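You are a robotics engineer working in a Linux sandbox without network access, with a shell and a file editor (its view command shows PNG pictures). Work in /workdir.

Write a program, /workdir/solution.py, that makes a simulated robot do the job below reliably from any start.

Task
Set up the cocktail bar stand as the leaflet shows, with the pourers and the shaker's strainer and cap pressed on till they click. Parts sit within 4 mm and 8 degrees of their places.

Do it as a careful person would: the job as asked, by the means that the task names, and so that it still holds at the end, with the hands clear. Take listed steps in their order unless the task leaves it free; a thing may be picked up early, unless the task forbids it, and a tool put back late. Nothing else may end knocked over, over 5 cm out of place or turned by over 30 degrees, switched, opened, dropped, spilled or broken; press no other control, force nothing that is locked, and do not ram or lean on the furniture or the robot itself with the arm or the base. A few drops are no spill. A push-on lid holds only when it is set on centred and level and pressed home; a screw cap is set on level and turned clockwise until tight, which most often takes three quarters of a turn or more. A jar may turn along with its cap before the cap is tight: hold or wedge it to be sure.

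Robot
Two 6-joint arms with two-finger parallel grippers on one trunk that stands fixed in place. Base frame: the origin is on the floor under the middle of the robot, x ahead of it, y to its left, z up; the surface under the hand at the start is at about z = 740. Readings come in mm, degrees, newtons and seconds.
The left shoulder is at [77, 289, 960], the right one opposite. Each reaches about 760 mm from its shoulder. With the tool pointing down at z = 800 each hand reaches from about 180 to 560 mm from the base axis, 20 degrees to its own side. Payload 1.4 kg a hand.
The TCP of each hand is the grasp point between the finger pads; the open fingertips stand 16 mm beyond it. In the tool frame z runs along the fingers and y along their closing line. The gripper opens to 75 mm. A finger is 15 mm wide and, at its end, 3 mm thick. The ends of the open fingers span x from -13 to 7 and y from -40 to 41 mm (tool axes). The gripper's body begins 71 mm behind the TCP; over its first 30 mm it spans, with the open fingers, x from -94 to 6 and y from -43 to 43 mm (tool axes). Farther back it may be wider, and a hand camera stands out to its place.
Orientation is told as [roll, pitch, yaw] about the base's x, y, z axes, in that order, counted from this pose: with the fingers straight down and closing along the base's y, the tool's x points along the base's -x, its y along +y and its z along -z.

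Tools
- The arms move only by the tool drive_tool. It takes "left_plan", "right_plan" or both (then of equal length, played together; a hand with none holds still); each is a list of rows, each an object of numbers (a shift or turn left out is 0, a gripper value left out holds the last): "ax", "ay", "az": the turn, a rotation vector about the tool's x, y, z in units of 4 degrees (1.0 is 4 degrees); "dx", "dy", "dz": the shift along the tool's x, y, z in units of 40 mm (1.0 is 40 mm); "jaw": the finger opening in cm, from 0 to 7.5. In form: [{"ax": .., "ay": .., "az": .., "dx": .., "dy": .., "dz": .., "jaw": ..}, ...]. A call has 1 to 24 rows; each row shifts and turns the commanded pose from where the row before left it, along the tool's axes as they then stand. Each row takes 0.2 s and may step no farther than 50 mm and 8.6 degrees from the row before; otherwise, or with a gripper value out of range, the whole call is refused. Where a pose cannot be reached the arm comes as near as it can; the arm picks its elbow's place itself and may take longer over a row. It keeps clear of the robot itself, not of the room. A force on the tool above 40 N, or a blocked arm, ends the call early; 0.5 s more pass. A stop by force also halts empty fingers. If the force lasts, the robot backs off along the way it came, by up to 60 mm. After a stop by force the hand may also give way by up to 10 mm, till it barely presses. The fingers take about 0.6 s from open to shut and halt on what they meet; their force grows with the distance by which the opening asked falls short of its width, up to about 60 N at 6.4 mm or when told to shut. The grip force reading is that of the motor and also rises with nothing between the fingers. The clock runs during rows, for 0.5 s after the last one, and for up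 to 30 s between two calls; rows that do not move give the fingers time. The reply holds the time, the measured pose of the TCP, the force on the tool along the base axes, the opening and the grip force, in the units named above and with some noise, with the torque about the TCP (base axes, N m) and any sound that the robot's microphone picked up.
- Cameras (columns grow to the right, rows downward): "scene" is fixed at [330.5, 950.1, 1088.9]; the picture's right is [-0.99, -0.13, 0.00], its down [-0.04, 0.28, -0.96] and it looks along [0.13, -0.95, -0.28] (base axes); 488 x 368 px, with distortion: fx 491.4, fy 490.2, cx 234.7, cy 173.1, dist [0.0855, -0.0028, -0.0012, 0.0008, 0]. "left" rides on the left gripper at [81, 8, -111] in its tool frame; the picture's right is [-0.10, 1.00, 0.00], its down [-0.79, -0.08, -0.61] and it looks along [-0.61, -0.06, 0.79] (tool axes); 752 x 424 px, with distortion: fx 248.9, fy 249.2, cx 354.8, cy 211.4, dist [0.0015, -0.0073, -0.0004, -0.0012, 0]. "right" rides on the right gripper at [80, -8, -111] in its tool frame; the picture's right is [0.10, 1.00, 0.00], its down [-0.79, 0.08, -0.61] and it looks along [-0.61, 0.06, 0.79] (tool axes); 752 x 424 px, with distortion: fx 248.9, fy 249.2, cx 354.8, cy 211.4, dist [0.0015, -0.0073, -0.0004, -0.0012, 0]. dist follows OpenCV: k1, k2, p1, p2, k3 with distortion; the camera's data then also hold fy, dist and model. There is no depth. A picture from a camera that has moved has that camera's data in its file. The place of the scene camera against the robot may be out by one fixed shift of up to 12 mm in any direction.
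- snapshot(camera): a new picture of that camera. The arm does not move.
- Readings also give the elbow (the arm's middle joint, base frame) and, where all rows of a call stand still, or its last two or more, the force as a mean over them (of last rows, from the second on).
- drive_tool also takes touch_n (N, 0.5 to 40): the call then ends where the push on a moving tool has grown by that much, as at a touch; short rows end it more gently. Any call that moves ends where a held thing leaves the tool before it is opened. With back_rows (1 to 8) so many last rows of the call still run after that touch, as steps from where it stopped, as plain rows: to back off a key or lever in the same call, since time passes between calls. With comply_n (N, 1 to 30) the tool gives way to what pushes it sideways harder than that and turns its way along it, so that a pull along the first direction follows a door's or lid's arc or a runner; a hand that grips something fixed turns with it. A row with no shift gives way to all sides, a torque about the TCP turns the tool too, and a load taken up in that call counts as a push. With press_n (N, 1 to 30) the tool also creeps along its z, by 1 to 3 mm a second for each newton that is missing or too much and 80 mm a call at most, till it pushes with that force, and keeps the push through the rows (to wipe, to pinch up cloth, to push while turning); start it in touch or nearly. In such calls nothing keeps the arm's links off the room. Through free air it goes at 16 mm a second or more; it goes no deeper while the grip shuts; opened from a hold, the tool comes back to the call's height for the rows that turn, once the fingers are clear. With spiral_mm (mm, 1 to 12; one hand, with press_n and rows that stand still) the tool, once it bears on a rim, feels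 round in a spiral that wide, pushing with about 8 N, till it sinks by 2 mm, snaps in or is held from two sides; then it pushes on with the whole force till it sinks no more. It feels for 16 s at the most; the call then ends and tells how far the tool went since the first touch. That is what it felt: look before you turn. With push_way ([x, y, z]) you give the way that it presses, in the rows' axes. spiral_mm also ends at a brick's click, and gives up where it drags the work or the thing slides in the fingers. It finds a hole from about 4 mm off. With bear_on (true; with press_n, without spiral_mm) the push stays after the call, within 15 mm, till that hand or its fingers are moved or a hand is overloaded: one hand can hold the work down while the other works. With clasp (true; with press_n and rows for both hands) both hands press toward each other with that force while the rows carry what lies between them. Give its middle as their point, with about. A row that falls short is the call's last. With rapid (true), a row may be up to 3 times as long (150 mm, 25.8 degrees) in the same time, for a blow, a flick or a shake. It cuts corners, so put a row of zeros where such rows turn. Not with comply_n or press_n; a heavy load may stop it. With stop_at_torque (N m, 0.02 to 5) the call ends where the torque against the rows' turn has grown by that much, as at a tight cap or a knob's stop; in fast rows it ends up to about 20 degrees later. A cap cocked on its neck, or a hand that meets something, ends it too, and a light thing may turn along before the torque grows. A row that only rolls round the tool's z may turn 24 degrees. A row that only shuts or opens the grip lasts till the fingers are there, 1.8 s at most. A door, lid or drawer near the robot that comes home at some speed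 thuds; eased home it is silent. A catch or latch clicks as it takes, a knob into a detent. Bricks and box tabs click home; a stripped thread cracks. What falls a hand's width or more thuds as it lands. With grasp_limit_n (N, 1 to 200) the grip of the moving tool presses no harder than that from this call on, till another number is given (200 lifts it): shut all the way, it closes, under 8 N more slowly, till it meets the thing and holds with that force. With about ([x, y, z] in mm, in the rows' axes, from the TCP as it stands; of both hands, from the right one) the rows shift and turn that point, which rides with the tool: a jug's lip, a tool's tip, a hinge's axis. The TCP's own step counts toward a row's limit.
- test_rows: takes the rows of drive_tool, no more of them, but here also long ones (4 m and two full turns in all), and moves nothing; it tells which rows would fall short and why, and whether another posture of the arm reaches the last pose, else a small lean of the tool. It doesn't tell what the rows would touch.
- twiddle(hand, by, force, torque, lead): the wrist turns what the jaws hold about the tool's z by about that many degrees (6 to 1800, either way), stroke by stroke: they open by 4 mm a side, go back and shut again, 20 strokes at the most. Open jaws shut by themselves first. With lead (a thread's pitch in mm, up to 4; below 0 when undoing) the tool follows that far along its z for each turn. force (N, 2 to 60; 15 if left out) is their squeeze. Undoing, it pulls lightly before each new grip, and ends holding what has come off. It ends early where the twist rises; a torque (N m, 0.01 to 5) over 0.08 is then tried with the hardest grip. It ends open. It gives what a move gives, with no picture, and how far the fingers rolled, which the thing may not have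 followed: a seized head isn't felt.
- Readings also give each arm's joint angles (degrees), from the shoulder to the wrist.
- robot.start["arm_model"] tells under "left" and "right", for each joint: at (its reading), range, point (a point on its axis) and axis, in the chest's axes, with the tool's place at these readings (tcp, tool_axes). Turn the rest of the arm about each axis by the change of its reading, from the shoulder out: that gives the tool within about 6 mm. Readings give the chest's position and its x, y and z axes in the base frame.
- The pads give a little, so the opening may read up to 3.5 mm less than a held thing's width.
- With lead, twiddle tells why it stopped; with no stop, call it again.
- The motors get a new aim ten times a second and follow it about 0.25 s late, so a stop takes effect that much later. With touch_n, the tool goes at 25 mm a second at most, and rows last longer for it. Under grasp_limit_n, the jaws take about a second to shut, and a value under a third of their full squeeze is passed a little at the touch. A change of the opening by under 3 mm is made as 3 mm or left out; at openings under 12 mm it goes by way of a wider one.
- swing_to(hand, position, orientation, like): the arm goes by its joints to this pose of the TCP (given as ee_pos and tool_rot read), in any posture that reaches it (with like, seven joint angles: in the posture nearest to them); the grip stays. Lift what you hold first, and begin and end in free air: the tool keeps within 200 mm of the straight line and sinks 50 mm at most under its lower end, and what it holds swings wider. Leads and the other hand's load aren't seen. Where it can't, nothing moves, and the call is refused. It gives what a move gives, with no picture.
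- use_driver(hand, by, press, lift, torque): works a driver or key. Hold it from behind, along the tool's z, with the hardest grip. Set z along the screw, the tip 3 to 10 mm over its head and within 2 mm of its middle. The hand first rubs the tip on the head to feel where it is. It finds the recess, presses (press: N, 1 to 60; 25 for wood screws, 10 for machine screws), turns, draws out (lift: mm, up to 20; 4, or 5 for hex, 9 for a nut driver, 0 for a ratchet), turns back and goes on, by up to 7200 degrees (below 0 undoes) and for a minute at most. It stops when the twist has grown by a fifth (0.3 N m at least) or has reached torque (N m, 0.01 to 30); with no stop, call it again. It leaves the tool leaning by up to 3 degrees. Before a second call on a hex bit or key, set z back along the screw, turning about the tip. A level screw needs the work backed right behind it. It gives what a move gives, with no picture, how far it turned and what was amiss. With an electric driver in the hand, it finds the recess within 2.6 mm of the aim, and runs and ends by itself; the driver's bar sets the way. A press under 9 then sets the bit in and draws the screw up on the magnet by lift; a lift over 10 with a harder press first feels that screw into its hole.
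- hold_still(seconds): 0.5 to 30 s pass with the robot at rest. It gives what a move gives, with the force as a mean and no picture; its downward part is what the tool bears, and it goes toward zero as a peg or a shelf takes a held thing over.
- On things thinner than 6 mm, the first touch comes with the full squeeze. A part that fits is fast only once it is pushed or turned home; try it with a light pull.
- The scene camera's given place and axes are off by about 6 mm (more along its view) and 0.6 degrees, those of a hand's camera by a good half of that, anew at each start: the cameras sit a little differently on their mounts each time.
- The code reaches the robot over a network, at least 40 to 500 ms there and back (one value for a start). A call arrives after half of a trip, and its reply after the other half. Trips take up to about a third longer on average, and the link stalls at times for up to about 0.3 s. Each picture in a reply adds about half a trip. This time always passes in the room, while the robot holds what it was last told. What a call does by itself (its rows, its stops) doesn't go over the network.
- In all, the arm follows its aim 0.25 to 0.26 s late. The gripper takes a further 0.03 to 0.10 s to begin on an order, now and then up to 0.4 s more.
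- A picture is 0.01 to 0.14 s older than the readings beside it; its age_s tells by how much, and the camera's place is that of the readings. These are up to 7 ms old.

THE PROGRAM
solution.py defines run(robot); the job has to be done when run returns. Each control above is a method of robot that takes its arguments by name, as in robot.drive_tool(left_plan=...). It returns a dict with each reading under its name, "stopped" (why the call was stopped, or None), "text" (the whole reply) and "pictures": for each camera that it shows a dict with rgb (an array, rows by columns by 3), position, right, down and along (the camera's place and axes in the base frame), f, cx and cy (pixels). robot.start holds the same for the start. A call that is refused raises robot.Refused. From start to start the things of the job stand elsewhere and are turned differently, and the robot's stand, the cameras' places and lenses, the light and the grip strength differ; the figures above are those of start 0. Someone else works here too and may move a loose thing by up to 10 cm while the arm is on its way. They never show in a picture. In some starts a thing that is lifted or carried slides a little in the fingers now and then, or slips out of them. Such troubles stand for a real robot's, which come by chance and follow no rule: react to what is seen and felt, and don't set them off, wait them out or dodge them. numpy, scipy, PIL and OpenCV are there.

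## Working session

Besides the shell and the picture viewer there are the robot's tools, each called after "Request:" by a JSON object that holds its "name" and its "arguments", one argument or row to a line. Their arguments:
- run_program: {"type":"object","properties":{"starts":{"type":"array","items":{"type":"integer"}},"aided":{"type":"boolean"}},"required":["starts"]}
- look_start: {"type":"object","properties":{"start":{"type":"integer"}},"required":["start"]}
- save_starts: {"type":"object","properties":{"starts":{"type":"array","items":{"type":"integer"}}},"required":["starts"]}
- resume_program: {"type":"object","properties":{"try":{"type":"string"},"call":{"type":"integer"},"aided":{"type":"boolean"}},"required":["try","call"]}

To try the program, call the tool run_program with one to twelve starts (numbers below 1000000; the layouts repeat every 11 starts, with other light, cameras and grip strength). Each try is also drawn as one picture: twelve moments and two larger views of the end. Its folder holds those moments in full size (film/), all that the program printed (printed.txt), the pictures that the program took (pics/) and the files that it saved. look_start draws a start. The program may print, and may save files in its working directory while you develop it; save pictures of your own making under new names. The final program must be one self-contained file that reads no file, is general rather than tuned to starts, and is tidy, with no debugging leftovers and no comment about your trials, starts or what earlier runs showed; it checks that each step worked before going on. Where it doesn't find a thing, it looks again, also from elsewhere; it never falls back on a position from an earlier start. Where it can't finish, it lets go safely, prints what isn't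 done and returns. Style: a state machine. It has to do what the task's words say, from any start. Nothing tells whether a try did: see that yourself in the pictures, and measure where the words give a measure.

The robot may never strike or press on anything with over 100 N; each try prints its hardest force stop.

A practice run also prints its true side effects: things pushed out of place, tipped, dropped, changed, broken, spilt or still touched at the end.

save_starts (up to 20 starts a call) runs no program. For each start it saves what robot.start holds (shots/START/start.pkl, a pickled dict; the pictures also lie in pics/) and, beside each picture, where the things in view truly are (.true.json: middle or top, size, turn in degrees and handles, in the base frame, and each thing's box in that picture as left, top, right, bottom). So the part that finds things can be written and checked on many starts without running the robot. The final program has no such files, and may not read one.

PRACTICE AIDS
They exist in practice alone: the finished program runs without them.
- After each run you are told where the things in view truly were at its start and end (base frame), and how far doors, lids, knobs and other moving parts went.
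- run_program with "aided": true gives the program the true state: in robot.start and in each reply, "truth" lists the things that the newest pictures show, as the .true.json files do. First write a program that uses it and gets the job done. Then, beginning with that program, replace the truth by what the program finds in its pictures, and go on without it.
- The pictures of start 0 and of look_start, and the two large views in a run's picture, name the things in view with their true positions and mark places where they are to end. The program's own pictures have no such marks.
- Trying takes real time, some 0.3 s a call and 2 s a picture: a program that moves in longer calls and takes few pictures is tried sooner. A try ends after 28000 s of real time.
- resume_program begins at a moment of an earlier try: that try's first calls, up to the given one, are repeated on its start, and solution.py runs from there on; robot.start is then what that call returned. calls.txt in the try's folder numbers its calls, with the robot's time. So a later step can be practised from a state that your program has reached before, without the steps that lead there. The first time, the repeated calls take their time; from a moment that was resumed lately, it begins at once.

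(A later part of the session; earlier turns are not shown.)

```bash
cd /workdir/dev; cat src/b_shapes.py src/e_find.py
```

```text
# ---------------------------------------------------------------- the things (mm)

TABLE = 740.


class Board:
    """A wooden block with round holes; its origin is the middle of its top, x to its back."""

    def __init__(self, size, holes, rings=()):
        self.half, self.thickness, self.holes, self.rings = np.array(size[:2]) / 2, size[2], holes, rings
        self.origin, self.axes, self.reach = np.zeros(3), np.eye(3), norm(np.r_[self.half, self.thickness])

    @property
    def middle(self):
        return self.origin

    def put(self, x, y, yaw, floor=TABLE):
        self.origin, self.axes = np.array([x, y, floor + self.thickness]), turn(yaw * UP)
        return self

    def local(self, points):
        return (points - self.origin) @ self.axes

    def hole(self, name):
        return self.origin + self.axes @ [*self.holes[name][:2], 0.]

    def distance(self, points):
        outside = np.abs(self.local(points) + [0, 0, self.thickness / 2]) - [*self.half, self.thickness / 2]
        return norm(np.maximum(outside, 0)) + np.minimum(outside.max(-1), 0)

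    def edges(self, eye):
        """Points on the edges that can be seen from `eye`, and the edges' directions."""
        points, ways = [], []
        for u, v, radius in (*self.holes.values(), *self.rings):
            out = heading(np.linspace(0, 2 * np.pi, int(8 + 1.3 * radius), endpoint=False))
            points.append([u, v, 0] + radius * out)
            ways.append(np.cross(UP, out))
        for k, sign in ((0, 1), (0, -1), (1, 1), (1, -1)):
            way = np.eye(3)[1 - k]
            line = sign * self.half[k] * np.eye(3)[k] + np.arange(5 - self.half[1 - k], self.half[1 - k], 10)[:, None] * way
            facing = sign * self.local(eye)[k] > self.half[k] + 20
            for drop in (0, self.thickness)[:1 + facing]:
                points.append(line - drop * UP)
                ways.append(way + 0 * line)
        return self.origin + np.vstack(points) @ self.axes.T, np.vstack(ways) @ self.axes.T


PICK_HOLES = {f'pick {k + 1}': (-39.8, 136.7 - 34.17 * k, 2.25) for k in range(4)}
STAND_SIZE = (150, 320, 30)
STAND_HOLES = {'orange': (36, 122.8, 20.45), 'green': (36, 58.6, 20.45), 'red': (36, -5.6, 20.45),
               'muddler': (38, -59.8, 12.2), 'tin': (34, -119.8, 24.5), 'jar': (-38, -23.5, 24.5),
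               'jigger': (-42, -125.8, 16.6), 'stirrer': (-39.8, -77.9, 3.), **PICK_HOLES}
COLLAR_WIDTH, COLLAR_HEIGHT = 3.15, 2.
STAND_RINGS = [(u, v, radius + COLLAR_WIDTH) for u, v, radius in STAND_HOLES.values() if radius < 5]
RACK_SIZE = (92, 240, 24)
RACK_HOLES = dict(enumerate([(25.5, -80, 12.2), (25.5, -13.5, 3.), (25.5, 95.5, 2.25), (25.5, 48, 2.25), (-26, -56, 2.25),
                             (-26, -100, 2.25), (-26, 95.5, 5.7), (-26, 43.5, 5.7), (-26, -8, 5.7)]))
LEAFLET_SIZE, LEAFLET_LEAN = (300, 420, 20), np.radians(28)

# A finger in tool axes: its back edge (x, z), and its thickness at the front face (z, y).
FINGER_FRONT = 6.
FINGER_BACK = np.array([(-5, 16), (-8.5, 12), (-14, 6), (-19, 0), (-26, -8), (-32.5, -16), (-40, -23), (-85, -71)])
FINGER_THICKNESS = np.array([(16, 2.5), (8, 4), (0, 5.4), (-10, 7.1), (-22, 11.8), (-48, 22.5), (-56, 25), (-71, 25)])


def finger_back(z):
    return np.interp(-z, -FINGER_BACK[:, 1], FINGER_BACK[:, 0])


def finger_thickness(z):
    return np.interp(-z, -FINGER_THICKNESS[:, 0], FINGER_THICKNESS[:, 1])


def finger_edges(opening):
    """The open fingers' outline as the hand's camera sees it, in tool axes."""
    points, ways = [], []
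    for sign in (1, -1):
        gap = opening / 2
        low, high = np.arange(14., -22, -2), np.arange(14., -46, -2)
        lines = [np.c_[finger_back(low), sign * (gap + .05 * np.maximum(-low, 0)), low],
                 np.c_[FINGER_FRONT + 0 * high, sign * (gap + finger_thickness(high)), high]]
        lines += [np.array([[FINGER_FRONT, sign * (gap + y), 16.] for y in np.linspace(.9, 1.6, 8)]),
                  np.array([[x, sign * gap, 16.] for x in (4, 2, 0, -2, -4)])]
        points += lines
        ways += [unit(np.gradient(line, axis=0)) for line in lines]
    return np.vstack(points), np.vstack(ways)


def hand_outline(opening):
    """Convex pieces of the hand (corners in tool axes) that hide the room from its camera."""
    pieces = [np.array([(x, y, z) for x in (8, -94) for y in (-44, 44) for z in (-64, -110)], float)]
    for sign in (1, -1):
        for heights in ((16, 0, -16), (-16, -40, -71)):
            pieces.append(np.array([(x, sign * (opening / 2 + y), z) for z in heights
                                    for x in (FINGER_FRONT, finger_back(z)) for y in (0, finger_thickness(z))]))
        pieces.append(np.array([(x, sign * (opening / 2 + y), z) for x in (8, -40) for y in (-36, 27) for z in (-56, -71)]))
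    return pieces


def behind_hand(opening, eye, points, margin=.6):
    """Which of the points the hand hides from `eye`, all in tool axes."""
    hidden = np.zeros(len(points), bool)
    for piece in hand_outline(opening):
        faces = ConvexHull(piece).equations
        start, end = faces[:, :3] @ eye + faces[:, 3] - margin, points @ faces[:, :3].T + faces[:, 3] - margin
        crossing = start / (start - end + 1e-9)
        enter, leave = np.where(start > 0, crossing, 0).max(1), np.where(end > 0, crossing, 1).min(1)
        hidden |= (enter < leave) & ~((start > 0) & (end > 0)).any(1)
    return hidden


def hand_balls(opening):
    """Balls (x, y, z, radius) in tool axes that fill the fingers, the gripper's body and the camera."""
    balls = []
    for z in (14.7, 9, 3, -4, -12, -22, -34, -47, -60):
        radius = finger_thickness(z) / 2
        count = int((FINGER_FRONT - finger_back(z)) / max(6, 2 * radius)) + 2
        balls += [(x, sign * (opening / 2 + radius), z, radius) for sign in (1, -1)
                  for x in np.linspace(FINGER_FRONT - radius, finger_back(z) + radius, count)]
    balls += [(-94, sign * (opening / 2 + 10), -66, 12) for sign in (1, -1)]
    balls += [(x, y, -82, 17) for x in (-8, -44, -80) for y in (-30, 0, 30)]
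    balls += [(-44, 0, z, 32) for z in (-115, -145, -175)] + [(x, 0, -121, 10) for x in range(0, 71, 14)]
    balls += [(88, y, -120.5, 14) for y in (-7, 7)]
    return np.array(balls, float)


def arc(height, radius, half_length, half_width, first, last):
    """Profile points (height, radius) on an ellipse, by angle from its bottom."""
    angles = np.radians(np.linspace(first, last, int(abs(last - first) / 7.5) + 1))
    return list(zip(height - half_length * np.cos(angles), radius + half_width * np.sin(angles)))


class Shape:
    """A turned part: its profile as (height, radius) from the foot up, and the circles that show on it."""

    def __init__(self, profile, rings=()):
        self.profile, self.rings = np.array(profile, float), rings
        self.length, self.radius = self.profile.max(0)
        steps = np.diff(self.profile, axis=0)
        counts = np.ceil(norm(steps) / 2).astype(int)
        self.samples = np.vstack([start + step * (np.arange(n)[:, None] + .5) / n
                                  for start, step, n in zip(self.profile, steps, counts)])
        self.slopes = np.repeat(unit(steps), counts, axis=0)

    def radius_at(self, height):
        return np.interp(height, *self.profile.T)


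class Body:
    """A shape with its foot at `foot`, standing along `axis` and facing `front`."""

    def __init__(self, shape, foot, axis=UP, front=(-1., .01, .01)):
        self.shape, self.foot, self.axis = shape, np.array(foot, float), np.array(axis, float)
        side = unit(np.cross(self.axis, front))
        self.front = np.cross(side, self.axis)
        self.axes = np.column_stack([self.front, side, self.axis])
        self.middle, self.reach = self.at(shape.length / 2), np.hypot(shape.length / 2, shape.radius)

    def at(self, height):
        return self.foot + np.asarray(height, float)[..., None] * self.axis

    def moved(self, rotation=np.eye(3), shift=0., pivot=0.):
        return Body(self.shape, rotation @ (self.foot - pivot) + pivot + shift, rotation @ self.axis, rotation @ self.front)

    def twisted(self, twist, pivot):
        return self.moved(turn(twist[:3]), twist[3:], pivot)

    def seen_from(self, tcp, axes):
        """The same body, told in a tool's frame."""
        return self.moved(axes.T, -tcp, tcp)

    def carried(self, tcp, axes):
        """A body that is told in a tool's frame, as it is in the room."""
        return self.moved(axes, tcp)

    def balls(self):
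        """Small balls (x, y, z, radius) that line the surface."""
        balls = []
        for height in np.linspace(2, self.shape.length - 2, int(self.shape.length / 14) + 2):
            radius = max(self.shape.radius_at(height + np.array([-4, 0, 4])).max() - 2, 0)
            out = heading(np.linspace(0, 2 * np.pi, int(radius / 2.5) + (4 if radius > 1 else 1), endpoint=False))
            balls.append(np.c_[self.at(height) + radius * out @ self.axes.T, 2 + 0 * out[:, 0]])
        return np.vstack(balls)

    def distance(self, points):
        height = (points - self.foot) @ self.axis
        out = norm(points - self.at(height))
        inner = height.clip(0, self.shape.length)
        sideways, endways = out - self.shape.radius_at(inner), np.abs(height - self.shape.length / 2) - self.shape.length / 2
        return np.hypot(sideways.clip(0), endways.clip(0)) + np.maximum(sideways, endways).clip(None, 0)

    def edges(self, eye):
        """Points on the outline seen from `eye` and on the rings, with the edges' directions."""
        level = (eye - self.foot) @ self.axis
        toward = eye - self.at(level)
        away, toward = norm(toward), unit(toward)
        side = np.cross(self.axis, toward)
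        (height, radius), (rise, flare) = self.shape.samples.T, self.shape.slopes.T
        cos = (radius - flare / np.maximum(rise, 1e-6) * (height - level)) / max(away, 1e-6)
        rim = np.abs(cos) < 1
        points, ways = [], []
        for sign in (1, -1):
            out = cos[rim, None] * toward + sign * np.sqrt(1 - cos[rim, None] ** 2) * side
            points.append(self.at(height[rim]) + radius[rim, None] * out)
            ways.append(unit(np.cross(rise[rim, None] * out - flare[rim, None] * self.axis, points[-1] - eye)))
        for height, radius in self.shape.rings:
            angle = np.linspace(0, 2 * np.pi, int(8 + 2.5 * radius), endpoint=False)[:, None]
            out = np.cos(angle) * toward + np.sin(angle) * side
            points.append(self.at(height) + radius * out)
            ways.append(np.cross(self.axis, out))
        points, ways = np.vstack(points), np.vstack(ways)
        seen = ~hidden_by([self], eye, points, -.25)
        return points[seen], ways[seen]


def hidden_by(solids, eye, points, margin=.7):
    """Which of the points lie behind one of the solids."""
    hidden = np.zeros(len(points), bool)
    way = unit(eye - points)
    for solid in solids:
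        middle, reach, limit = solid.middle, solid.reach + 1, -1. if isinstance(solid, Board) else margin
        nearest = dot(middle - points, way)
        near = ~hidden & (nearest > -reach) & (norm(points + nearest[:, None] * way - middle) < reach)
        if near.any():
            first = np.maximum(nearest[near] - reach, 0)[:, None]
            steps = first + (nearest[near, None] + reach - first) * np.linspace(.1, 1, 40) ** 1.5
            hidden[near] = solid.distance(points[near, None] + steps[..., None] * way[near, None]).min(1) < limit
    return hidden


BOTTLE = Shape([(0, 20), *arc(54, 0, 22, 20, 90, 150), (75, 8.9), (78, 8.7), (88, 8.7), (89, 9.5), (94, 9.5), (95, 8.8)],
               [(0, 20), (95, 5.8), (94.3, 9.4)])
LABEL_HEIGHTS, LABEL_REACH = (25, 28, 36, 49), np.radians(72)
JAR = Shape([(0, 24), (54, 24), (56, 23), (67, 23), (68, 22)], [(0, 24), (56, 23), (67.5, 22.7)])
JIGGER = Shape([(0, 16), (18, 16.3), (50, 21)], [(0, 16), (50, 20.7)])
TIN = Shape([(0, 24), (100, 27.3)], [(0, 24), (100, 26.5)])
STRAINER = Shape([(0, 30.5), *arc(10, 10, 20, 20.5, 90, 165), (31, 14), (45, 14)], [(0, 30.5), (45, 14)])
CAP = Shape([(0, 18), (20, 17), (24, 14.5)], [(0, 18), (24, 14.5)])
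POURER = Shape([(0, 5), (12, 5.7), (12.1, 10), (23, 10), (28, 2.5), (45, 2)], [(0, 5), (12, 5.7), (12.1, 10), (23, 10), (45, 2)])
MUDDLER = Shape([(0, 12), (25, 12), (50, 8), (80, 7.2), (100, 8.6), (125, 11), (132, 11), (138, 9.5), (142, 6.5)],
                [(0, 12), (142, 6.5)])
STIRRER = Shape([(0, 1), (2, 2.5), (133, 2.5), *arc(141, 0, 8, 8, 22.5, 180)])
PICK = Shape([(0, .2), (6, 1.6), (69.5, 1.6), *arc(80, 0, 10.5, 7, 15, 180)])

# Colours as the two contrasts with the table's colour (see View.contrast), and their spreads.
COLOURS = {'red': (1.2, .27, .4, .25), 'orange': (.75, .65, .22, .22), 'green': (-.85, 0, .35, .3),
           'brass': (.2, .62, .15, .18), 'olive': (-.35, .42, .2, .2), 'walnut': (.45, .36, .14, .14),
           'steel': (-.18, -.26, .09, .14), 'paper': (-.2, -.35, .1, .15), 'pine': (-.04, .16, .06, .08),
           'label': (-.15, -.15, .1, .15)}


class Kind:
    """A kind of part: its shape, the heights on it that show its colour, and the score of a sure find."""

    def __init__(self, name, shape, colour, heights, sure, count=1, floor=TABLE, lies=False, rim=0):
        self.name, self.shape, self.colour, self.heights, self.sure = name, shape, colour, heights, sure
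        self.count, self.floor, self.lies, self.rim = count, floor, lies, rim

    def standing(self, x, y):
        return Body(self.shape, [x, y, self.floor])

    def lying(self, x, y, yaw):
        """On its side on the table, its middle over (x, y) and its top toward the heading `yaw`."""
        height, radius = self.shape.profile.T
        slopes = np.linspace(-.3, .3, 61)
        lifts = (radius + slopes[:, None] * (.45 * self.shape.length - height)).max(1)
        slope = slopes[lifts.argmin()]
        axis = unit(heading(np.float64(yaw)) + slope * UP)
        middle = [x, y, TABLE + lifts.min() + slope * .05 * self.shape.length]
        return Body(self.shape, middle - axis * self.shape.length / 2, axis)


RACK_FLOOR = 744.
KINDS = {kind.name: kind for kind in (
    *(Kind(colour, BOTTLE, colour, (20, 62, 82), .25) for colour in ('orange', 'green', 'red')),
    Kind('jar', JAR, 'brass', (58, 68), .3),
    Kind('tin', TIN, 'steel', (100,), .25, rim=27),
    Kind('strainer', STRAINER, 'steel', (30, 45), .22, rim=14),
    Kind('jigger', JIGGER, 'steel', (50,), .28, rim=20.5),
    Kind('cap', CAP, 'steel', (24,), .25, rim=14.5),
    Kind('muddler', MUDDLER, 'walnut', (45, 90, 132), .25, floor=RACK_FLOOR),
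    Kind('stirrer', STIRRER, 'steel', (141,), .2, floor=RACK_FLOOR),
    Kind('pick', PICK, 'olive', (79,), .14, count=4, floor=RACK_FLOOR),
    Kind('pourer', POURER, 'brass', (18,), .14, count=3, lies=True))}


# ---------------------------------------------------------------- finding the parts

CELL = 3


def view_weight(view, points):
    return view.shows(points) * np.minimum(300 / norm(points - view.eye), 1.3) ** 2


def floor_grid(area):
    """Points over ((x0, x1), (y0, y1)); x grows with the column and y with the row."""
    return np.mgrid[area[0][0]:area[0][1]:CELL, area[1][0]:area[1][1]:CELL, 0:1][..., 0].T.astype(np.float32)


def overhead(views, grid, wanted):
    """Maps of the grid, averaged over the views. `wanted` holds (level, colour); without colour it is the edges."""
    totals, weights = dict.fromkeys(wanted, 0.), {level: .3 for level, _ in wanted}
    for view in views:
        for level in weights:
            points = grid + np.float32(level * UP)
            pixels, weight = view.project(points), np.float32(view_weight(view, points))[..., None]
            weights[level] = weights[level] + weight
            for colour in {colour for at, colour in wanted if at == level}:
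                image = sample(view.likeness(colour), pixels) if colour else edge_field(sample(view.contrast(), pixels))
                totals[level, colour] = totals[level, colour] + weight * image
        view.cache.clear()
    return {key: total / weights[key[0]] for key, total in totals.items()}


def match_outline(field, points, ways):
    """How well level edges, given about their origin, fit an overhead edge map at each cell."""
    reach = int(np.abs(points[:, :2]).max() / CELL) + 2
    kernel = np.zeros((2 * reach + 1, 2 * reach + 1, 2), np.float32)
    column, row = (points[:, :2] / CELL).round().astype(int).T + reach
    np.add.at(kernel, (row, column), -doubled(ways) / len(points))
    return sum(cv2.filter2D(cv2.GaussianBlur(field[..., k], (0, 0), .6), -1, kernel[..., k]) for k in (0, 1))


def best_cell(grid, score_at, settings):
    """The x, y and setting with the highest score."""
    scores = np.array([score_at(setting) for setting in settings])
    k, row, column = np.unravel_index(scores.argmax(), scores.shape)
    return *grid[row, column, :2], settings[k]


def find_rack(views, stand):
    rack = Board(RACK_SIZE, RACK_HOLES)
    grid, level = floor_grid(((250, 800), (-700, 700))), TABLE + rack.thickness
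    maps = overhead(views, grid, [(level, None), (level, 'pine')])
    pine = cv2.blur(maps[level, 'pine'], (25, 25)) * (stand.distance(grid + level * UP) > 35)
    points, ways = rack.edges(UP)
    rack.put(*best_cell(grid, lambda yaw: pine ** .5 * match_outline(maps[level, None], points @ turn(-yaw * UP),
                                                                     ways @ turn(-yaw * UP)), np.radians(np.arange(-60, 61, 1.5))))
    return rack


def find_leaflet(views, stand):
    """The leaflet leans back behind the stand; its foot is where the table ends and paper begins."""
    grid = floor_grid(((stand.origin[0] + 50, 1000), (-700, 700)))
    paper = overhead(views, grid, [(TABLE, 'paper')])[TABLE, 'paper']
    patch = floor_grid(((-240, 241), (-240, 241)))

    def score_at(yaw):
        back, left = np.moveaxis(patch @ turn(yaw * UP), -1, 0)[:2]
        inside = (back > 0) & (np.abs(left) < LEAFLET_SIZE[1] / 2)
        return cv2.filter2D(paper, -1, np.float32((2. * inside - 1) * (np.abs(back) < 20) * (np.abs(left) < 235)))

    x, y, yaw = best_cell(grid, score_at, np.radians(np.arange(-30, 31, 2)))
    leaflet = Board(LEAFLET_SIZE, {})
    leaflet.axes = turn(yaw * UP) @ turn([0, LEAFLET_LEAN - np.pi / 2, 0])
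    leaflet.origin = [x, y, TABLE] + leaflet.axes[:, 0] * leaflet.half[0]
    return leaflet


def find_bystanders(views, stand):
    """The low round things near the table's two ends, each as a drum that covers it."""
    drums = []
    for side in (-1, 1):
        grid = floor_grid(((300, 800), sorted(stand.origin[1] + side * np.array([380, 680]))))
        edges = overhead(views, grid, [(TABLE + 18, None)])[TABLE + 18, None]
        out = heading(np.linspace(0, 2 * np.pi, 160, endpoint=False))
        x, y, radius = best_cell(grid, lambda radius: match_outline(edges, radius * out, np.cross(UP, out)), np.arange(44, 66, 2))
        drums.append(Body(Shape([(0, radius + 3), (30, radius + 3)]), [x, y, TABLE]))
    return drums


def likely_spots(views, searches, area, solids):
    """For each (kind, lying) the places where the views agree on its colour and on its rim."""
    grid = floor_grid(area)
    levels = {(kind, lying): [round(z / 2) * 2 for z in (kind.lying(0, 0, 0) if lying else kind.standing(0, 0)).at(kind.heights)[:, 2]]
              for kind, lying in searches}
    wanted = [(level, kind.colour) for kind, lying in searches for level in levels[kind, lying]]
    maps = overhead(views, grid, wanted + [(levels[kind, lying][-1], None) for kind, lying in searches if kind.rim and not lying])
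    spots = {}
    for kind, lying in searches:
        colour = np.mean([maps[level, kind.colour] for level in levels[kind, lying]], axis=0)
        score = cv2.GaussianBlur(colour, (0, 0), .3 + kind.shape.radius / 10)
        if kind.rim and not lying:
            out = heading(np.linspace(0, 2 * np.pi, 90, endpoint=False))
            score = (.3 + score) * match_outline(maps[levels[kind, lying][-1], None], kind.rim * out, np.cross(UP, out))
        else:
            score = score - .8 * cv2.GaussianBlur(colour, (0, 0), 3 + kind.shape.radius / 2)
        for solid in solids:
            score *= solid.distance(grid + (levels[kind, lying][0] if kind.floor > TABLE else TABLE + 12) * UP) > 5
        peaks = (score == cv2.dilate(score, np.ones((9, 9)))) & (score > .02)
        spots[kind, lying] = grid[peaks][np.argsort(-score[peaks])[:5 + 2 * kind.count], :2]
    return spots


def find_parts(views, searches, area, solids):
    """Candidates (score, kind, body), best first, from colour and outline in several views."""
    trials = []
    for (kind, lying), spots in likely_spots(views, searches, area, solids).items():
        for x, y in spots:
            if lying:
                bodies = [kind.lying(x, y, yaw) for yaw in np.radians(np.arange(0, 360, 15))]
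                trials += [(kind, body.moved(np.eye(3), (body.middle - body.at(np.mean(kind.heights))) * [1, 1, 0], 0))
                           for body in bodies]
            else:
                trials.append((kind, kind.standing(x, y)))
    if not trials:
        return []
    shifts = np.mgrid[-8:8.1:2, -8:8.1:2, 0:1].reshape(3, -1).T
    closeness = np.array([view_weight(view, np.array([body.at(np.max(kind.heights)) for kind, body in trials]))
                          for view in views])
    closeness *= closeness >= np.sort(closeness, axis=0)[-min(6, len(views))]
    totals, weights = np.zeros((len(trials), len(shifts))), np.full(len(trials), .4)
    for view, close in zip(views, closeness):
        for k in np.flatnonzero(close):
            kind, body = trials[k]
            points, ways = body.edges(view.eye)
            seen = view.shows(points) & (points[:, 2] > TABLE + 25 * (kind.floor > TABLE and body.axis[2] > .5) - 5)
            if seen.sum() > 10:
                weight = close[k] * seen.mean()
                pixels = view.project(points[seen]) + (view.project(body.middle + shifts) - view.project(body.middle))[:, None]
                outline = dot(sample(view.edge_field(1.5), pixels), doubled(view.normals(points[seen], ways[seen]))).mean(1)
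                colour = sample(view.likeness(kind.colour), view.project(body.at(kind.heights) + shifts[:, None])).mean((1, 2))
                totals[k] += weight * outline.clip(0) * (.3 + colour)
                weights[k] += weight
        view.cache.clear()
    scores = totals / weights[:, None]
    return sorted(((score.max(), kind, body.moved(np.eye(3), shifts[score.argmax()], 0))
                   for score, (kind, body) in zip(scores, trials)), key=lambda found: -found[0])


def find_label(views, bottle, colour, solids):
    """The bottle, facing the way in which its glass is covered by the label."""
    angles = np.radians(np.arange(360))
    out = heading(angles) @ bottle.axes.T
    points = bottle.at(LABEL_HEIGHTS)[:, None] + bottle.shape.radius * out
    votes, weights = 0., .05
    for view in views:
        weight = view_weight(view, points) * (dot(out, unit(view.eye - points)) - .2).clip(0) ** 2
        weight[weight > 0] *= ~hidden_by(solids, view.eye, points[weight > 0])
        light = sample(view.rgb, view.project(points)) / view.wood
        hue = (light @ HUES)[..., 1:] / (light.mean(-1, keepdims=True) + .1)
        glass, paper = np.array(COLOURS[colour][:2]), np.array(COLOURS['label'][:2])
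        votes += (weight * np.tanh(6 * (.4 - (hue - paper) @ (glass - paper) / norm(glass - paper) ** 2))).sum(0)
        weights += weight.sum(0)
    cover = np.tanh((LABEL_REACH - np.abs(wrap(angles[:, None] - angles))) / .05)
    score = cover @ (votes / weights) + .02 * np.cos(angles[:, None] - angles) @ (1 / (1 + weights))
    return Body(bottle.shape, bottle.foot, bottle.axis, out[score.argmax()])


def fit_body(view, body, spread, pivot, hidden, blurs=(3, 2, 1.2)):
    """Fit a part's outline in one view. Gives the body, what the view tells of its pose, and the share found."""
    def edges(rotation, shift):
        points, ways = body.moved(rotation, shift, pivot).edges(view.eye)
        good = view.shows(points)
        good[good] = ~hidden(points[good])
        return points[good], ways[good]

    twist, information, found = fit_edges(view, edges, pivot, spread, blurs)
    return body.twisted(twist, pivot), information, found


def spread_along(axes, turns, shifts):
    """A covariance of turn and shift, from their sizes along the columns of `axes`."""
    both = np.kron(np.eye(2), axes)
    return both @ np.diag(np.r_[turns, shifts] ** 2) @ both.T
```

```bash
cd /workdir/dev; cat src/a_kin.py src/c_view.py src/d_calib.py
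```

```text
import contextlib
import copy

import cv2
import numpy as np
from scipy.spatial import ConvexHull
from scipy.spatial.transform import Rotation

cv2.setNumThreads(1)
RNG = np.random.default_rng(0)
UP = np.array([0., 0., 1.])

# ---------------------------------------------------------------- the arms' geometry (mm, radians)

SIGN = {'left': 1, 'right': -1}
UPPER_ARM, FOREARM, FOREARM_BEND, WRIST = 264., 252.26, np.radians(13.76), 74.
WRIST_TO_TCP = np.array([44., 0., 166.3])
JOINT_LOW = np.radians([-148, -88, 2, -88, -88, -118])
JOINT_HIGH = np.radians([148, 118, 175, 88, 88, 118])
FINGERS_DOWN = np.diag([-1., 1., -1.])


def unit(v):
    return v / np.maximum(np.linalg.norm(v, axis=-1, keepdims=True), 1e-9)


def norm(v):
    return np.linalg.norm(v, axis=-1)


def dot(a, b):
    return (a * b).sum(-1)


def wrap(angle):
    return (angle + np.pi) % (2 * np.pi) - np.pi


def heading(angle):
    return np.stack([np.cos(angle), np.sin(angle), 0 * angle], -1)


def turn(vector):
    return Rotation.from_rotvec(vector).as_matrix()


def turn_of(matrix):
    return Rotation.from_matrix(matrix).as_rotvec()


def apply(matrices, vectors):
    return np.einsum('...ij,...j->...i', matrices, vectors)


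def tool_axes(yaw, lean):
    """The tool closing level, its fingers leaning from straight down toward the heading `yaw`."""
    ahead, lean = heading(np.asarray(yaw, float)), np.asarray(lean, float)[..., None]
    z = np.sin(lean) * ahead - np.cos(lean) * UP
    y = np.cross(UP, ahead) + 0 * z
    return np.stack([np.cross(y, z), y, z], -1)


def arm_base(side):
    return np.array([60., 300. * SIGN[side], 960.])


def forward(side, q):
    """TCP, tool axes and the places of elbow, forearm end and wrist motor for joint angles q[..., 6]."""
    out = heading(q[..., 0])
    across = np.cross(UP, out)
    a = np.moveaxis(q, -1, 0)[..., None]

    def way(pitch):
        return np.sin(pitch) * out + np.cos(pitch) * UP

    pitch = a[1] + a[2] + a[3]
    elbow = arm_base(side) + 20 * out + UPPER_ARM * way(a[1])
    forearm = elbow + FOREARM * way(a[1] + a[2] - FOREARM_BEND)
    wrist = forearm + WRIST * way(pitch)
    z = np.cos(a[4]) * way(pitch) + np.sin(a[4]) * across
    y = np.cos(a[5]) * (np.cos(a[4]) * across - np.sin(a[4]) * way(pitch)) + np.sin(a[5]) * way(pitch - np.pi / 2)
    axes = np.stack([np.cross(y, z), y, z], -1)
    return wrist + axes @ WRIST_TO_TCP, axes, np.stack([elbow, forearm, wrist + 65 * way(pitch - np.pi / 2)], -2)


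def inverse(side, tcp, axes):
    """Joint angles for tool poses; NaN where they are out of reach."""
    wrist = tcp - axes @ WRIST_TO_TCP - arm_base(side)
    azimuth = np.arctan2(wrist[..., 1], wrist[..., 0])
    out = heading(azimuth)
    across = np.cross(UP, out)
    y, z = axes[..., 1], axes[..., 2]
    swing = np.arcsin(np.clip(dot(z, across), -1, 1))
    pitch = np.arctan2(dot(z, out), z[..., 2]) % (2 * np.pi)
    r = dot(wrist, out) - 20 - WRIST * np.sin(pitch)
    h = wrist[..., 2] - WRIST * np.cos(pitch)
    cos = (r * r + h * h - UPPER_ARM ** 2 - FOREARM ** 2) / (2 * UPPER_ARM * FOREARM)
    bend = np.arccos(np.where(np.abs(cos) <= 1, cos, np.nan))
    shoulder = np.arctan2(r, h) - np.arctan2(FOREARM * np.sin(bend), UPPER_ARM + FOREARM * cos)
    s, c = np.sin(pitch)[..., None], np.cos(pitch)[..., None]
    level = np.cos(swing)[..., None] * across - np.sin(swing)[..., None] * (s * out + c * UP)
    roll = np.arctan2(dot(y, s * UP - c * out), dot(y, level))
    elbow = bend + FOREARM_BEND
    return np.stack([azimuth, shoulder, elbow, pitch - shoulder - elbow, swing, roll], -1)


def joint_room(q):
    """Degrees to the nearest joint limit or to the stretched elbow; negative when out of reach."""
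    room = np.minimum(q - JOINT_LOW, JOINT_HIGH - q).min(-1)
    return np.degrees(np.nan_to_num(np.minimum(room, q[..., 2] - FOREARM_BEND - .2), nan=-1.))


def gravity_torque(side, q):
    """Rough torque of the arm's own weight on each joint, N m."""
    tcp, axes, links = forward(side, q[..., None, :] + 1e-4 * np.eye(7, 6))
    height = 1.1 * links[..., 0, 2] + .95 * links[..., 1, 2] + 1.2 * (tcp + axes @ [-38., 0., -120.])[..., 2]
    return 9.81e-3 * (height[..., 6:] - height[..., :6]) / 1e-4


# ---------------------------------------------------------------- pictures and edge fitting

EDGE_NOISE = .7
HUES = np.array([[1 / 3, 1 / 3, 1 / 3], [1.6, -1.6, 0], [.5, .5, -1]]).T


def sample(image, pixels):
    flat = pixels.reshape(-1, 2).astype(np.float32)
    padded = np.pad(flat, ((0, -len(flat) % 256), (0, 0))).reshape(-1, 256, 2)
    values = cv2.remap(image, padded, None, cv2.INTER_LINEAR)
    return values.reshape(padded.shape[0] * 256, -1)[:len(flat)].reshape(*pixels.shape[:-1], -1)


def edge_field(contrast, faint=.035):
    """Edge strength, from 0 to 1, times (cos, sin) of twice the gradient's angle."""
    light = 8 * (cv2.blur(contrast[..., 0], (7, 7))[..., None] + .3)
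    gx, gy = cv2.Sobel(contrast, -1, 1, 0) / light, cv2.Sobel(contrast, -1, 0, 1) / light
    field = np.dstack([(gx * gx - gy * gy).sum(2), 2 * (gx * gy).sum(2)])
    return field / (norm(field)[..., None] + faint ** 2)


class View:
    """A picture of a hand's camera, with the best estimate of where the camera was."""

    def __init__(self, picture, side, joints, opening):
        self.rgb = np.ascontiguousarray(picture['rgb'][..., :3])
        self.focal = np.array([picture['f'], picture.get('fy', picture['f'])])
        self.centre = np.array([picture['cx'], picture['cy']])
        self.lens = np.array(picture.get('dist', np.zeros(5)))
        self.side, self.joints, self.opening = side, joints, opening
        self.eye = self.axes = self.free = self.wood = None
        self.cache = {}

    def like(self, rgb):
        """Another picture of the same camera, with nothing masked."""
        other = copy.copy(self)
        other.rgb, other.free, other.cache = rgb, np.ones_like(self.free), {}
        return other

    def pixels(self, local):
        xy = local[..., :2] / np.maximum(local[..., 2:], 1.)
        x, y = xy[..., 0], xy[..., 1]
        r2 = np.minimum(x * x + y * y, 4.)
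        k1, k2, p1, p2, k3 = self.lens
        gain = 1 + r2 * (k1 + r2 * (k2 + r2 * k3))
        return self.centre + self.focal * np.stack([x * gain + 2 * p1 * x * y + p2 * (r2 + 2 * x * x),
                                                    y * gain + 2 * p2 * x * y + p1 * (r2 + 2 * y * y)], -1)

    def project(self, points):
        return self.pixels((points - self.eye) @ self.axes)

    def mask_hand(self, mount_place, mount_axes):
        free = np.zeros(self.rgb.shape[:2], np.uint8)
        free[1:-1, 1:-1] = 1
        for piece in hand_outline(self.opening):
            corners = self.pixels((piece - mount_place) @ mount_axes)
            cv2.fillConvexPoly(free, cv2.convexHull(corners.round().astype(np.int32)), 0)
        self.free = cv2.erode(free, np.ones((7, 7), np.uint8))

    def shows(self, points):
        column, row = np.moveaxis(self.project(points).round(), -1, 0)
        height, width = self.free.shape
        inside = self.free[row.clip(0, height - 1).astype(int), column.clip(0, width - 1).astype(int)] > 0
        return inside & (unit(points - self.eye) @ self.axes[:, 2] > .4)

    def learn_wood(self):
        """The table's colour in this picture; all other colours are told against it."""
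        grid = np.mgrid[200:700:20, -500:560:20, TABLE:TABLE + 1].reshape(3, -1).T
        seen = self.shows(grid)
        colours = (sample(self.rgb, self.project(grid[seen])) if seen.sum() > 30 else self.rgb[::8, ::8].reshape(-1, 3)) + 1.
        colours = colours[colours.sum(1) >= np.percentile(colours.sum(1), 35)]
        self.wood = np.median(colours, 0)

    def contrast(self):
        """Brightness, and the two ways in which a colour can differ from the table's, weighted for edges."""
        if 'contrast' not in self.cache:
            self.cache['contrast'] = cv2.GaussianBlur(cv2.transform(self.rgb.astype(np.float32), HUES.T / self.wood), (0, 0), .6)
        return self.cache['contrast']

    def likeness(self, colour):
        """How much each pixel looks like one of the COLOURS, from 0 to 1."""
        if colour not in self.cache:
            image = self.contrast()
            hue = image[..., 1:] / (image[..., :1] + .1)
            *centre, wide, high = COLOURS[colour]
            match = np.exp(-.5 * (((hue - np.float32(centre)) / np.float32([wide, high])) ** 2).sum(2))
            self.cache[colour] = cv2.GaussianBlur(match / (match + .25) * 1.25 * self.free, (0, 0), 1.2)
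        return self.cache[colour]

    def edge_field(self, blur):
        if 'field' not in self.cache:
            self.cache['field'] = edge_field(self.contrast()) * self.free[..., None]
        if blur not in self.cache:
            self.cache[blur] = cv2.GaussianBlur(self.cache['field'], (0, 0), blur)
        return self.cache[blur]

    def normals(self, points, ways):
        along = unit(self.project(points + .05 * ways) - self.project(points))
        return along[..., ::-1] * [1, -1]

    def motion(self, points, pivot):
        """How the points' pixels move with a turn about `pivot` and a shift of what they lie on."""
        shift = np.stack([self.project(points + .01 * step) - self.project(points) for step in np.eye(3)], -1) / .01
        return np.concatenate([np.cross((points - pivot)[:, None], shift), shift], -1)


def doubled(normals):
    x, y = normals[..., 0], normals[..., 1]
    return np.stack([x * x - y * y, 2 * x * y], -1)


def search_edges(view, points, ways, pivot, spread, blurs):
    """The turn and shift, drawn from the covariance `spread`, that best lays the edges on the picture's."""
    pixels, motion = view.project(points), view.motion(points, pivot)
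    wanted = doubled(view.normals(points, ways))
    mean, now = np.zeros(6), spread
    for k, blur in enumerate(blurs):
        twists = RNG.multivariate_normal(mean, now, 400 if k else 1200, method='eigh')
        moved = pixels + (twists @ motion.reshape(-1, 6).T).reshape(len(twists), -1, 2)
        score = np.einsum('tpc,pc->t', sample(view.edge_field(blur), moved), wanted)
        best = twists[np.argsort(-score)[:12]]
        mean = best[:4].mean(0)
        now = np.cov(best.T) + spread * .1 ** (1 + .5 * k)
    return mean


def refine_edges(view, points, ways, pivot, spread, start, widths=(1.6, 1.1, .8, .6, .5, .5)):
    """Fit edges to a fraction of a pixel. Gives the twist, what the picture tells of it, and the share found."""
    normals = view.normals(points, ways)
    slope = np.einsum('pc,pck->pk', normals, view.motion(points, pivot))
    offsets = np.arange(-6, 6.1, .5)
    lines = sample(view.contrast(), view.project(points)[:, None] + offsets[:, None] * normals[:, None])
    strength = norm(lines[:, 2:] - lines[:, :-2]) / (lines[..., 0].mean(1, keepdims=True) + .3)
    before, here, after = strength[:, :-2], strength[:, 1:-1], strength[:, 2:]
    places = offsets[2:-2] + .25 * (before - after) / np.minimum(before - 2 * here + after, -1e-6)
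    peaks = np.where((here > before) & (here >= after), here ** 2 / (here ** 2 + .04 ** 2), 0)
    prior, twist = np.linalg.inv(spread), np.zeros(6)
    for width in widths:
        pull = peaks / (1 + ((places - (slope @ twist)[:, None]) / width) ** 2) ** 2
        nearest = pull.argmax(1)[:, None]
        weight, target = np.take_along_axis(pull, nearest, 1), np.take_along_axis(places, nearest, 1)
        weighted = slope * weight / (EDGE_NOISE * width / widths[-1]) ** 2
        information = weighted.T @ slope
        twist = np.linalg.solve(information + prior, (weighted.T @ target)[:, 0] - prior @ start)
    return twist, information, float(weight.mean())


def fit_edges(view, edges, pivot, spread, blurs=(), rounds=2):
    """Fit a rigid thing. `edges(rotation, shift)` gives its visible edges after that move about `pivot`."""
    twist, information, found = np.zeros(6), np.zeros((6, 6)), 0.
    stages = [blurs[:3], blurs[3:]] if len(blurs) > 3 else [blurs] * bool(blurs)
    for k, stage in enumerate(stages + [None] * rounds):
        points, ways = edges(turn(twist[:3]), twist[3:])
        if len(points) < 8:
            return np.zeros(6), np.zeros((6, 6)), 0.
        if stage:
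            step = search_edges(view, points, ways, pivot + twist[3:], spread * .1 ** k, stage)
        else:
            step, information, found = refine_edges(view, points, ways, pivot + twist[3:], spread, twist)
        twist = np.r_[turn_of(turn(step[:3]) @ turn(twist[:3])), twist[3:] + step[3:]]
    return twist, information, found


# ---------------------------------------------------------------- where the hands truly are

def camera_mount(start, side):
    """The camera's place and axes in the tool's frame, as the robot tells them."""
    picture = start['pictures'][side]
    tool = read_axes(start[f'{side}_tool_rot'])
    return tool.T @ (np.array(picture['position']) - start[f'{side}_ee_pos']), tool.T @ picture_axes(picture)


def read_axes(roll_pitch_yaw):
    return Rotation.from_euler('xyz', roll_pitch_yaw, degrees=True).as_matrix() @ FINGERS_DOWN


def picture_axes(picture):
    return Rotation.from_matrix(np.array([picture['right'], picture['down'], picture['along']]).T).as_matrix()


class Calibration:
    """Each joint's offset and the stand's place, fitted to all sightings of the stand."""

    # Per arm: six joint offsets, the hand's twist and the base's tilt; then the hand's and the base's shift.
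    PRIOR = np.r_[np.radians([0, -.2, .65, 0, 0, 0, 0, -.65, 0, 0, -.4, 0]), .8, 0, -.9, 0, 0, 0]
    SPREAD = np.r_[np.radians([1., .5, .6, 2., 2., 2.5, .2, .2, .2, .3, .3, .01]), .8, .8, 1., 8, 5, 3]
    FIRST = {'left': 3, 'right': 21}
    SAG = np.radians([0, .04, 0, .55, .3, 0])
    WIND_UP = np.array([.5, .1, .07, .1, .04, .09])
    PLAY = np.radians([.08, .06, .06, .1, .12, .12])

    def __init__(self, start, stand):
        self.stand = stand
        self.told_mount = {side: camera_mount(start, side) for side in SIGN}
        self.mount = dict(self.told_mount)
        self.prior = np.r_[500., 0., 0., self.PRIOR, self.PRIOR]
        self.spread = np.r_[30., 30., .03, self.SPREAD, self.SPREAD]
        self.state, self.covariance = self.prior.copy(), np.diag(self.spread ** 2)
        self.sightings = {side: [] for side in SIGN}

    def flexed(self, side, read, lag=0.):
        """The read angles with what gravity and the motors' pull (command less reading) add to them."""
        return read + self.SAG * gravity_torque(side, read) - np.clip(self.WIND_UP * lag, -.004, .004)

    def errors(self, side, state=None):
        """Joint offsets, the hand's turn and shift, and the base's turn and shift."""
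        values = (self.state if state is None else state)[self.FIRST[side]:]
        return values[:6], turn(values[6:9]), values[12:15], turn(values[9:12]), values[15:18]

    def tool(self, side, flexed, state=None):
        offsets, twist, hand_shift, tilt, base_shift = self.errors(side, state)
        tcp, axes, _ = forward(side, flexed + offsets)
        return (tcp + axes @ hand_shift - arm_base(side)) @ tilt.T + arm_base(side) + base_shift, tilt @ axes @ twist

    def joints_for(self, side, tcp, axes):
        """The readings at which the tool truly has this pose."""
        offsets, twist, hand_shift, tilt, base_shift = self.errors(side)
        axes = tilt.T @ axes @ twist.T
        tcp = (tcp - base_shift - arm_base(side)) @ tilt + arm_base(side) - axes @ hand_shift
        flexed = inverse(side, tcp, axes) - offsets
        return 2 * flexed - self.flexed(side, flexed)

    def camera(self, side, flexed, state=None):
        tcp, axes = self.tool(side, flexed, state)
        return tcp + axes @ self.mount[side][0], axes @ self.mount[side][1]

    def pose_view(self, view):
        view.eye, view.axes = self.camera(view.side, view.joints)

    def fit_mount(self, views):
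        """The open fingers, which stand still in all of a camera's pictures, show how the camera sits."""
        first = views[0]
        still = first.like(np.sort([view.rgb for view in views], axis=0)[len(views) * 2 // 3])
        still.eye, still.axes = self.told_mount[first.side]
        points, ways = finger_edges(first.opening)
        twist, _, found = fit_edges(still, lambda rotation, shift: ((points - still.eye) @ rotation.T + still.eye + shift,
                                                                    ways @ rotation.T),
                                    still.eye, np.diag([.004] * 3 + [3.5] * 3) ** 2, (3, 2, 1.2))
        if found > .4:
            back = turn(-twist[:3])
            self.mount[first.side] = still.eye - back @ twist[3:], back @ still.axes
        return found > .4

    def misfit(self, side, joints, seen_place, seen_axes, state):
        """Turn and shift from the stand's modelled place to where each sighting puts it."""
        eye, axes = self.camera(side, joints, state)
        place = eye + np.einsum('nij,nj->ni', axes, seen_place)
        return np.c_[turn_of(axes @ seen_axes @ turn(-state[2] * UP)), place - [*state[:2], self.stand.origin[2]]]

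    def linearise(self, side, *sighting):
        first, size = self.FIRST[side], len(self.state)
        misfit = self.misfit(side, *sighting, self.state)
        slope = np.zeros((len(misfit), 6, size))
        for k in (0, 1, 2, *range(first, first + len(self.PRIOR))):
            slope[..., k] = (self.misfit(side, *sighting, self.state + 1e-5 * np.eye(size)[k]) - misfit) / 1e-5
        play = slope[..., first:first + 6] * self.PLAY
        return misfit, slope, play @ play.transpose(0, 2, 1) + np.diag([.001] * 3 + [.3] * 3) ** 2

    def doubt(self, view):
        """Covariance of the stand's place as this view will find it."""
        seen = view.axes.T @ (self.stand.origin - view.eye), view.axes.T @ self.stand.axes
        _, slope, play = self.linearise(view.side, view.joints[None], seen[0][None], seen[1][None])
        return slope[0] @ self.covariance @ slope[0].T + play[0]

    def add(self, view, twist, information):
        seen = view.axes.T @ (self.stand.origin + twist[3:] - view.eye), view.axes.T @ turn(twist[:3]) @ self.stand.axes
        self.sightings[view.side].append((view.joints, *seen, information))

    def update(self, rounds=2):
        for _ in range(rounds):
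            normal, pull = np.diag(self.spread ** -2.), (self.prior - self.state) / self.spread ** 2
            for side, sightings in self.sightings.items():
                if sightings:
                    *sighting, information = map(np.array, zip(*sightings))
                    misfit, slope, play = self.linearise(side, *sighting)
                    weight = np.linalg.solve(np.eye(6) + information @ play, information)
                    weight /= np.sqrt(1 + np.einsum('ni,nij,nj->n', misfit, weight, misfit) / 12)[:, None, None]
                    normal += np.einsum('nik,nil->kl', slope, weight @ slope)
                    pull -= np.einsum('nik,ni->k', weight @ slope, misfit)
            self.covariance = np.linalg.inv(normal)
            self.state = self.state + self.covariance @ pull
        self.stand.put(*self.state[:3])

    def guess_stand(self, views):
        """The stand is the dark oblong on the table."""
        grid = np.mgrid[200:800:5, -500:500:5, 0:1][..., 0].transpose(1, 2, 0) + [0, 0, TABLE + self.stand.thickness]
        total = sum(view.shows(grid) * np.clip(1 - (sample(view.rgb, view.project(grid)) / view.wood)[..., 1], -.1, .5)
                    for view in views)
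        dark = (total / (1. + sum(view.shows(grid) for view in views))).astype(np.float32)
        patch = np.mgrid[-200:205:5, -200:205:5, 0:1][..., 0].transpose(1, 2, 0)
        best = -np.inf
        for yaw in np.radians(np.arange(-40, 41, 10)):
            outside = (np.abs(patch @ turn(yaw * UP))[..., :2] - self.stand.half).max(-1)
            kernel = (outside < 0) - .7 * ((outside > 5) & (outside < 35))
            score = cv2.filter2D(dark, -1, kernel.astype(np.float32))[25:-10, 20:-20]
            if score.max() > best:
                best = score.max()
                self.prior[:3] = *grid[25:-10, 20:-20][np.unravel_index(score.argmax(), score.shape)][:2], yaw
        self.state[:3] = self.prior[:3]
        self.stand.put(*self.prior[:3])

    def fit_stand(self, view, riders=(), others=()):
        """Fit the stand together with the parts that ride on it; `others` only hide it. Gives what fit_edges gives."""
        group, pivot = [self.stand, *riders], self.stand.origin

        def edges(rotation, shift):
            eye, pieces = (view.eye - pivot - shift) @ rotation + pivot, []
            for solid in group:
                points, ways = solid.edges(eye)
                moved = (points - pivot) @ rotation.T + pivot + shift
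                good = view.shows(moved) & (norm(points - eye) < 600)
                if solid is self.stand:
                    good &= unit(points - eye)[:, 2] < -.3
                good[good] = ~hidden_by([other for other in group if other is not solid], eye, points[good])
                good[good] = ~hidden_by(others, view.eye, moved[good])
                pieces.append((moved[good], ways[good] @ rotation.T))
            return map(np.vstack, zip(*pieces))

        points, _ = edges(np.eye(3), np.zeros(3))
        if len(points) < 60:
            return np.zeros(6), np.zeros((6, 6)), 0.
        spread = 2 * self.doubt(view)
        motion = view.motion(points, pivot)
        slip = np.sqrt(((motion @ spread) * motion).sum() / len(points))
        return fit_edges(view, edges, pivot, spread, (7, 5, 4, 3, 2, 1.2) if slip > 8 else (3, 2, 1.2) if slip > 3 else (1.5, 1.2))
```

```bash
cd /workdir/dev; ls; cat x7.py; cat lg.sh; cat build.py; cat use.sh; cat st.py; cat ed.py; ls ../runs | tail -12; df -h /workdir | tail -1
```

```text
__pycache__
ba.py
ba_007_start4.pkl
build.py
cal.pkl
crop.py
du.py
dv.py
e1.py
e2.py
e3.py
e4.py
e5.py
e6.py
ed.py
fitarm.py
fitstand.py
harness.py
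ih.py
kin0.py
lg.sh
lib0.py
lib1.py
lib2.py
m.py
mkcal.py
mock.py
mont.py
ov.py
pk.py
pl.py
pool.py
pool2.py
py
sn.py
sol.py
src
src_bak1
st.py
st_007_start4.pkl
sw.py
t.py
tr.py
truecam.py
use.sh
x1.py
x10.py
x2.py
x3.py
x4.py
x5.py
x6.py
x7.py
x8.py
x9.py
from harness import *
import harness
ONLY=None
def run(robot,only=None,res=None,cap=1300):
    R=proxy(robot);job=Job(R);state=job.survey
    if res: job,state=resume(R,*res)
    if only:
        for k in STEPS: job.setbacks[k]=0 if any(k.startswith(o) for o in only) else job.PATIENCE
    t0=time.process_time()
    while state and R.n<cap:
        if state.__name__ in('plan','search','recover','finish'): mark(R,job,state)
        else: print(f'[{R.n} {R.clock:.0f}s] {state.__name__}')
        try: state=state()
        except (Trouble,robot.Refused) as e:
            print('TROUBLE',end=' ');state=job.note(e)
        except Exception as e:
            print('CRASH',traceback.format_exc()[-900:]);state=job.note(e)
    import resource;print('cpu',round(time.process_time()-t0),'mem',resource.getrusage(0).ru_maxrss//1000)
    harness.summary(R,job)
#!/bin/bash
sed -n "$2p" /workdir/runs/$1/printed.txt | sed -E 's/ +/ /g; s/\[ /[/g; s/ \]/]/g; s/-0\.([] ])/0\1/g; s/([0-9])\.([] ])/\1\2/g; s/\.0([], ])/\1/g' | grep -v -E "${4:-^ stand |^ label view|^ in hand}" | awk '/^\[[0-9]+ [0-9]+s\]/{printf "\n%s %s:", substr($1,2), $3; next}{printf "%s |", $0}' | grep -v -E "^[0-9]+ (choose|release|recover):$" | cut -c1-${3:-330}
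import glob,os
_s=''.join(open(f).read() for f in sorted(glob.glob('/workdir/dev/src/[a-z]_*.py')))
if not os.path.exists('/workdir/dev/sol.py') or open('/workdir/dev/sol.py').read()!=_s:
    open(f'/tmp/sol{os.getpid()}.py','w').write(_s);os.system(f'cp /tmp/sol{os.getpid()}.py /workdir/dev/.sol{os.getpid()} && mv /workdir/dev/.sol{os.getpid()} /workdir/dev/sol.py')
#!/bin/bash
cd /workdir/dev && python3 build.py && python3 -c "import $1" && printf "import sys\nsys.path.insert(0,'/workdir/dev')\nfrom $1 import run\n# $(date)\n" > ../solution.py
import sys,re,glob,collections
A=collections.defaultdict(list)
for f in sorted(x for r in sys.argv[1:] for x in glob.glob(f'/workdir/runs/{r}*/printed.txt')):
    name=None;n=0
    for l in open(f):
        m=re.match(r'([a-z]+(?: pourer| \d)?) cost',l)
        if m:
            if n: A[name].append(f'{n}x')
            name=m[1].split()[-1] if 'pourer' in m[1] else 'bottle' if m[1] in('red','green','orange') else m[1].split()[0];n=0
        if re.match(r'\[.*\] (insert|peck)',l): n+=1
        if re.match(r'\[.*\] (release|press)',l) and n: A[name].append(str(n));n=0
for k,v in A.items(): print(k,' '.join(v))
def sub(f,a,b,n=1):
    import glob
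    f=glob.glob('/workdir/dev/src/'+f+'*')[0];s=open(f).read(); assert s.count(a)>=1,(f,a); open(f,'w').write(s.replace(a,b) if n==0 else s.replace(a,b,n))
031_start1
032_start1
033_start1
034_start1
034_start3
035_start1
035_start3
035_start5
036_start0
036_start1
036_start3
036_start4
/dev/vda        252G  5.7G   76G   7% /
```

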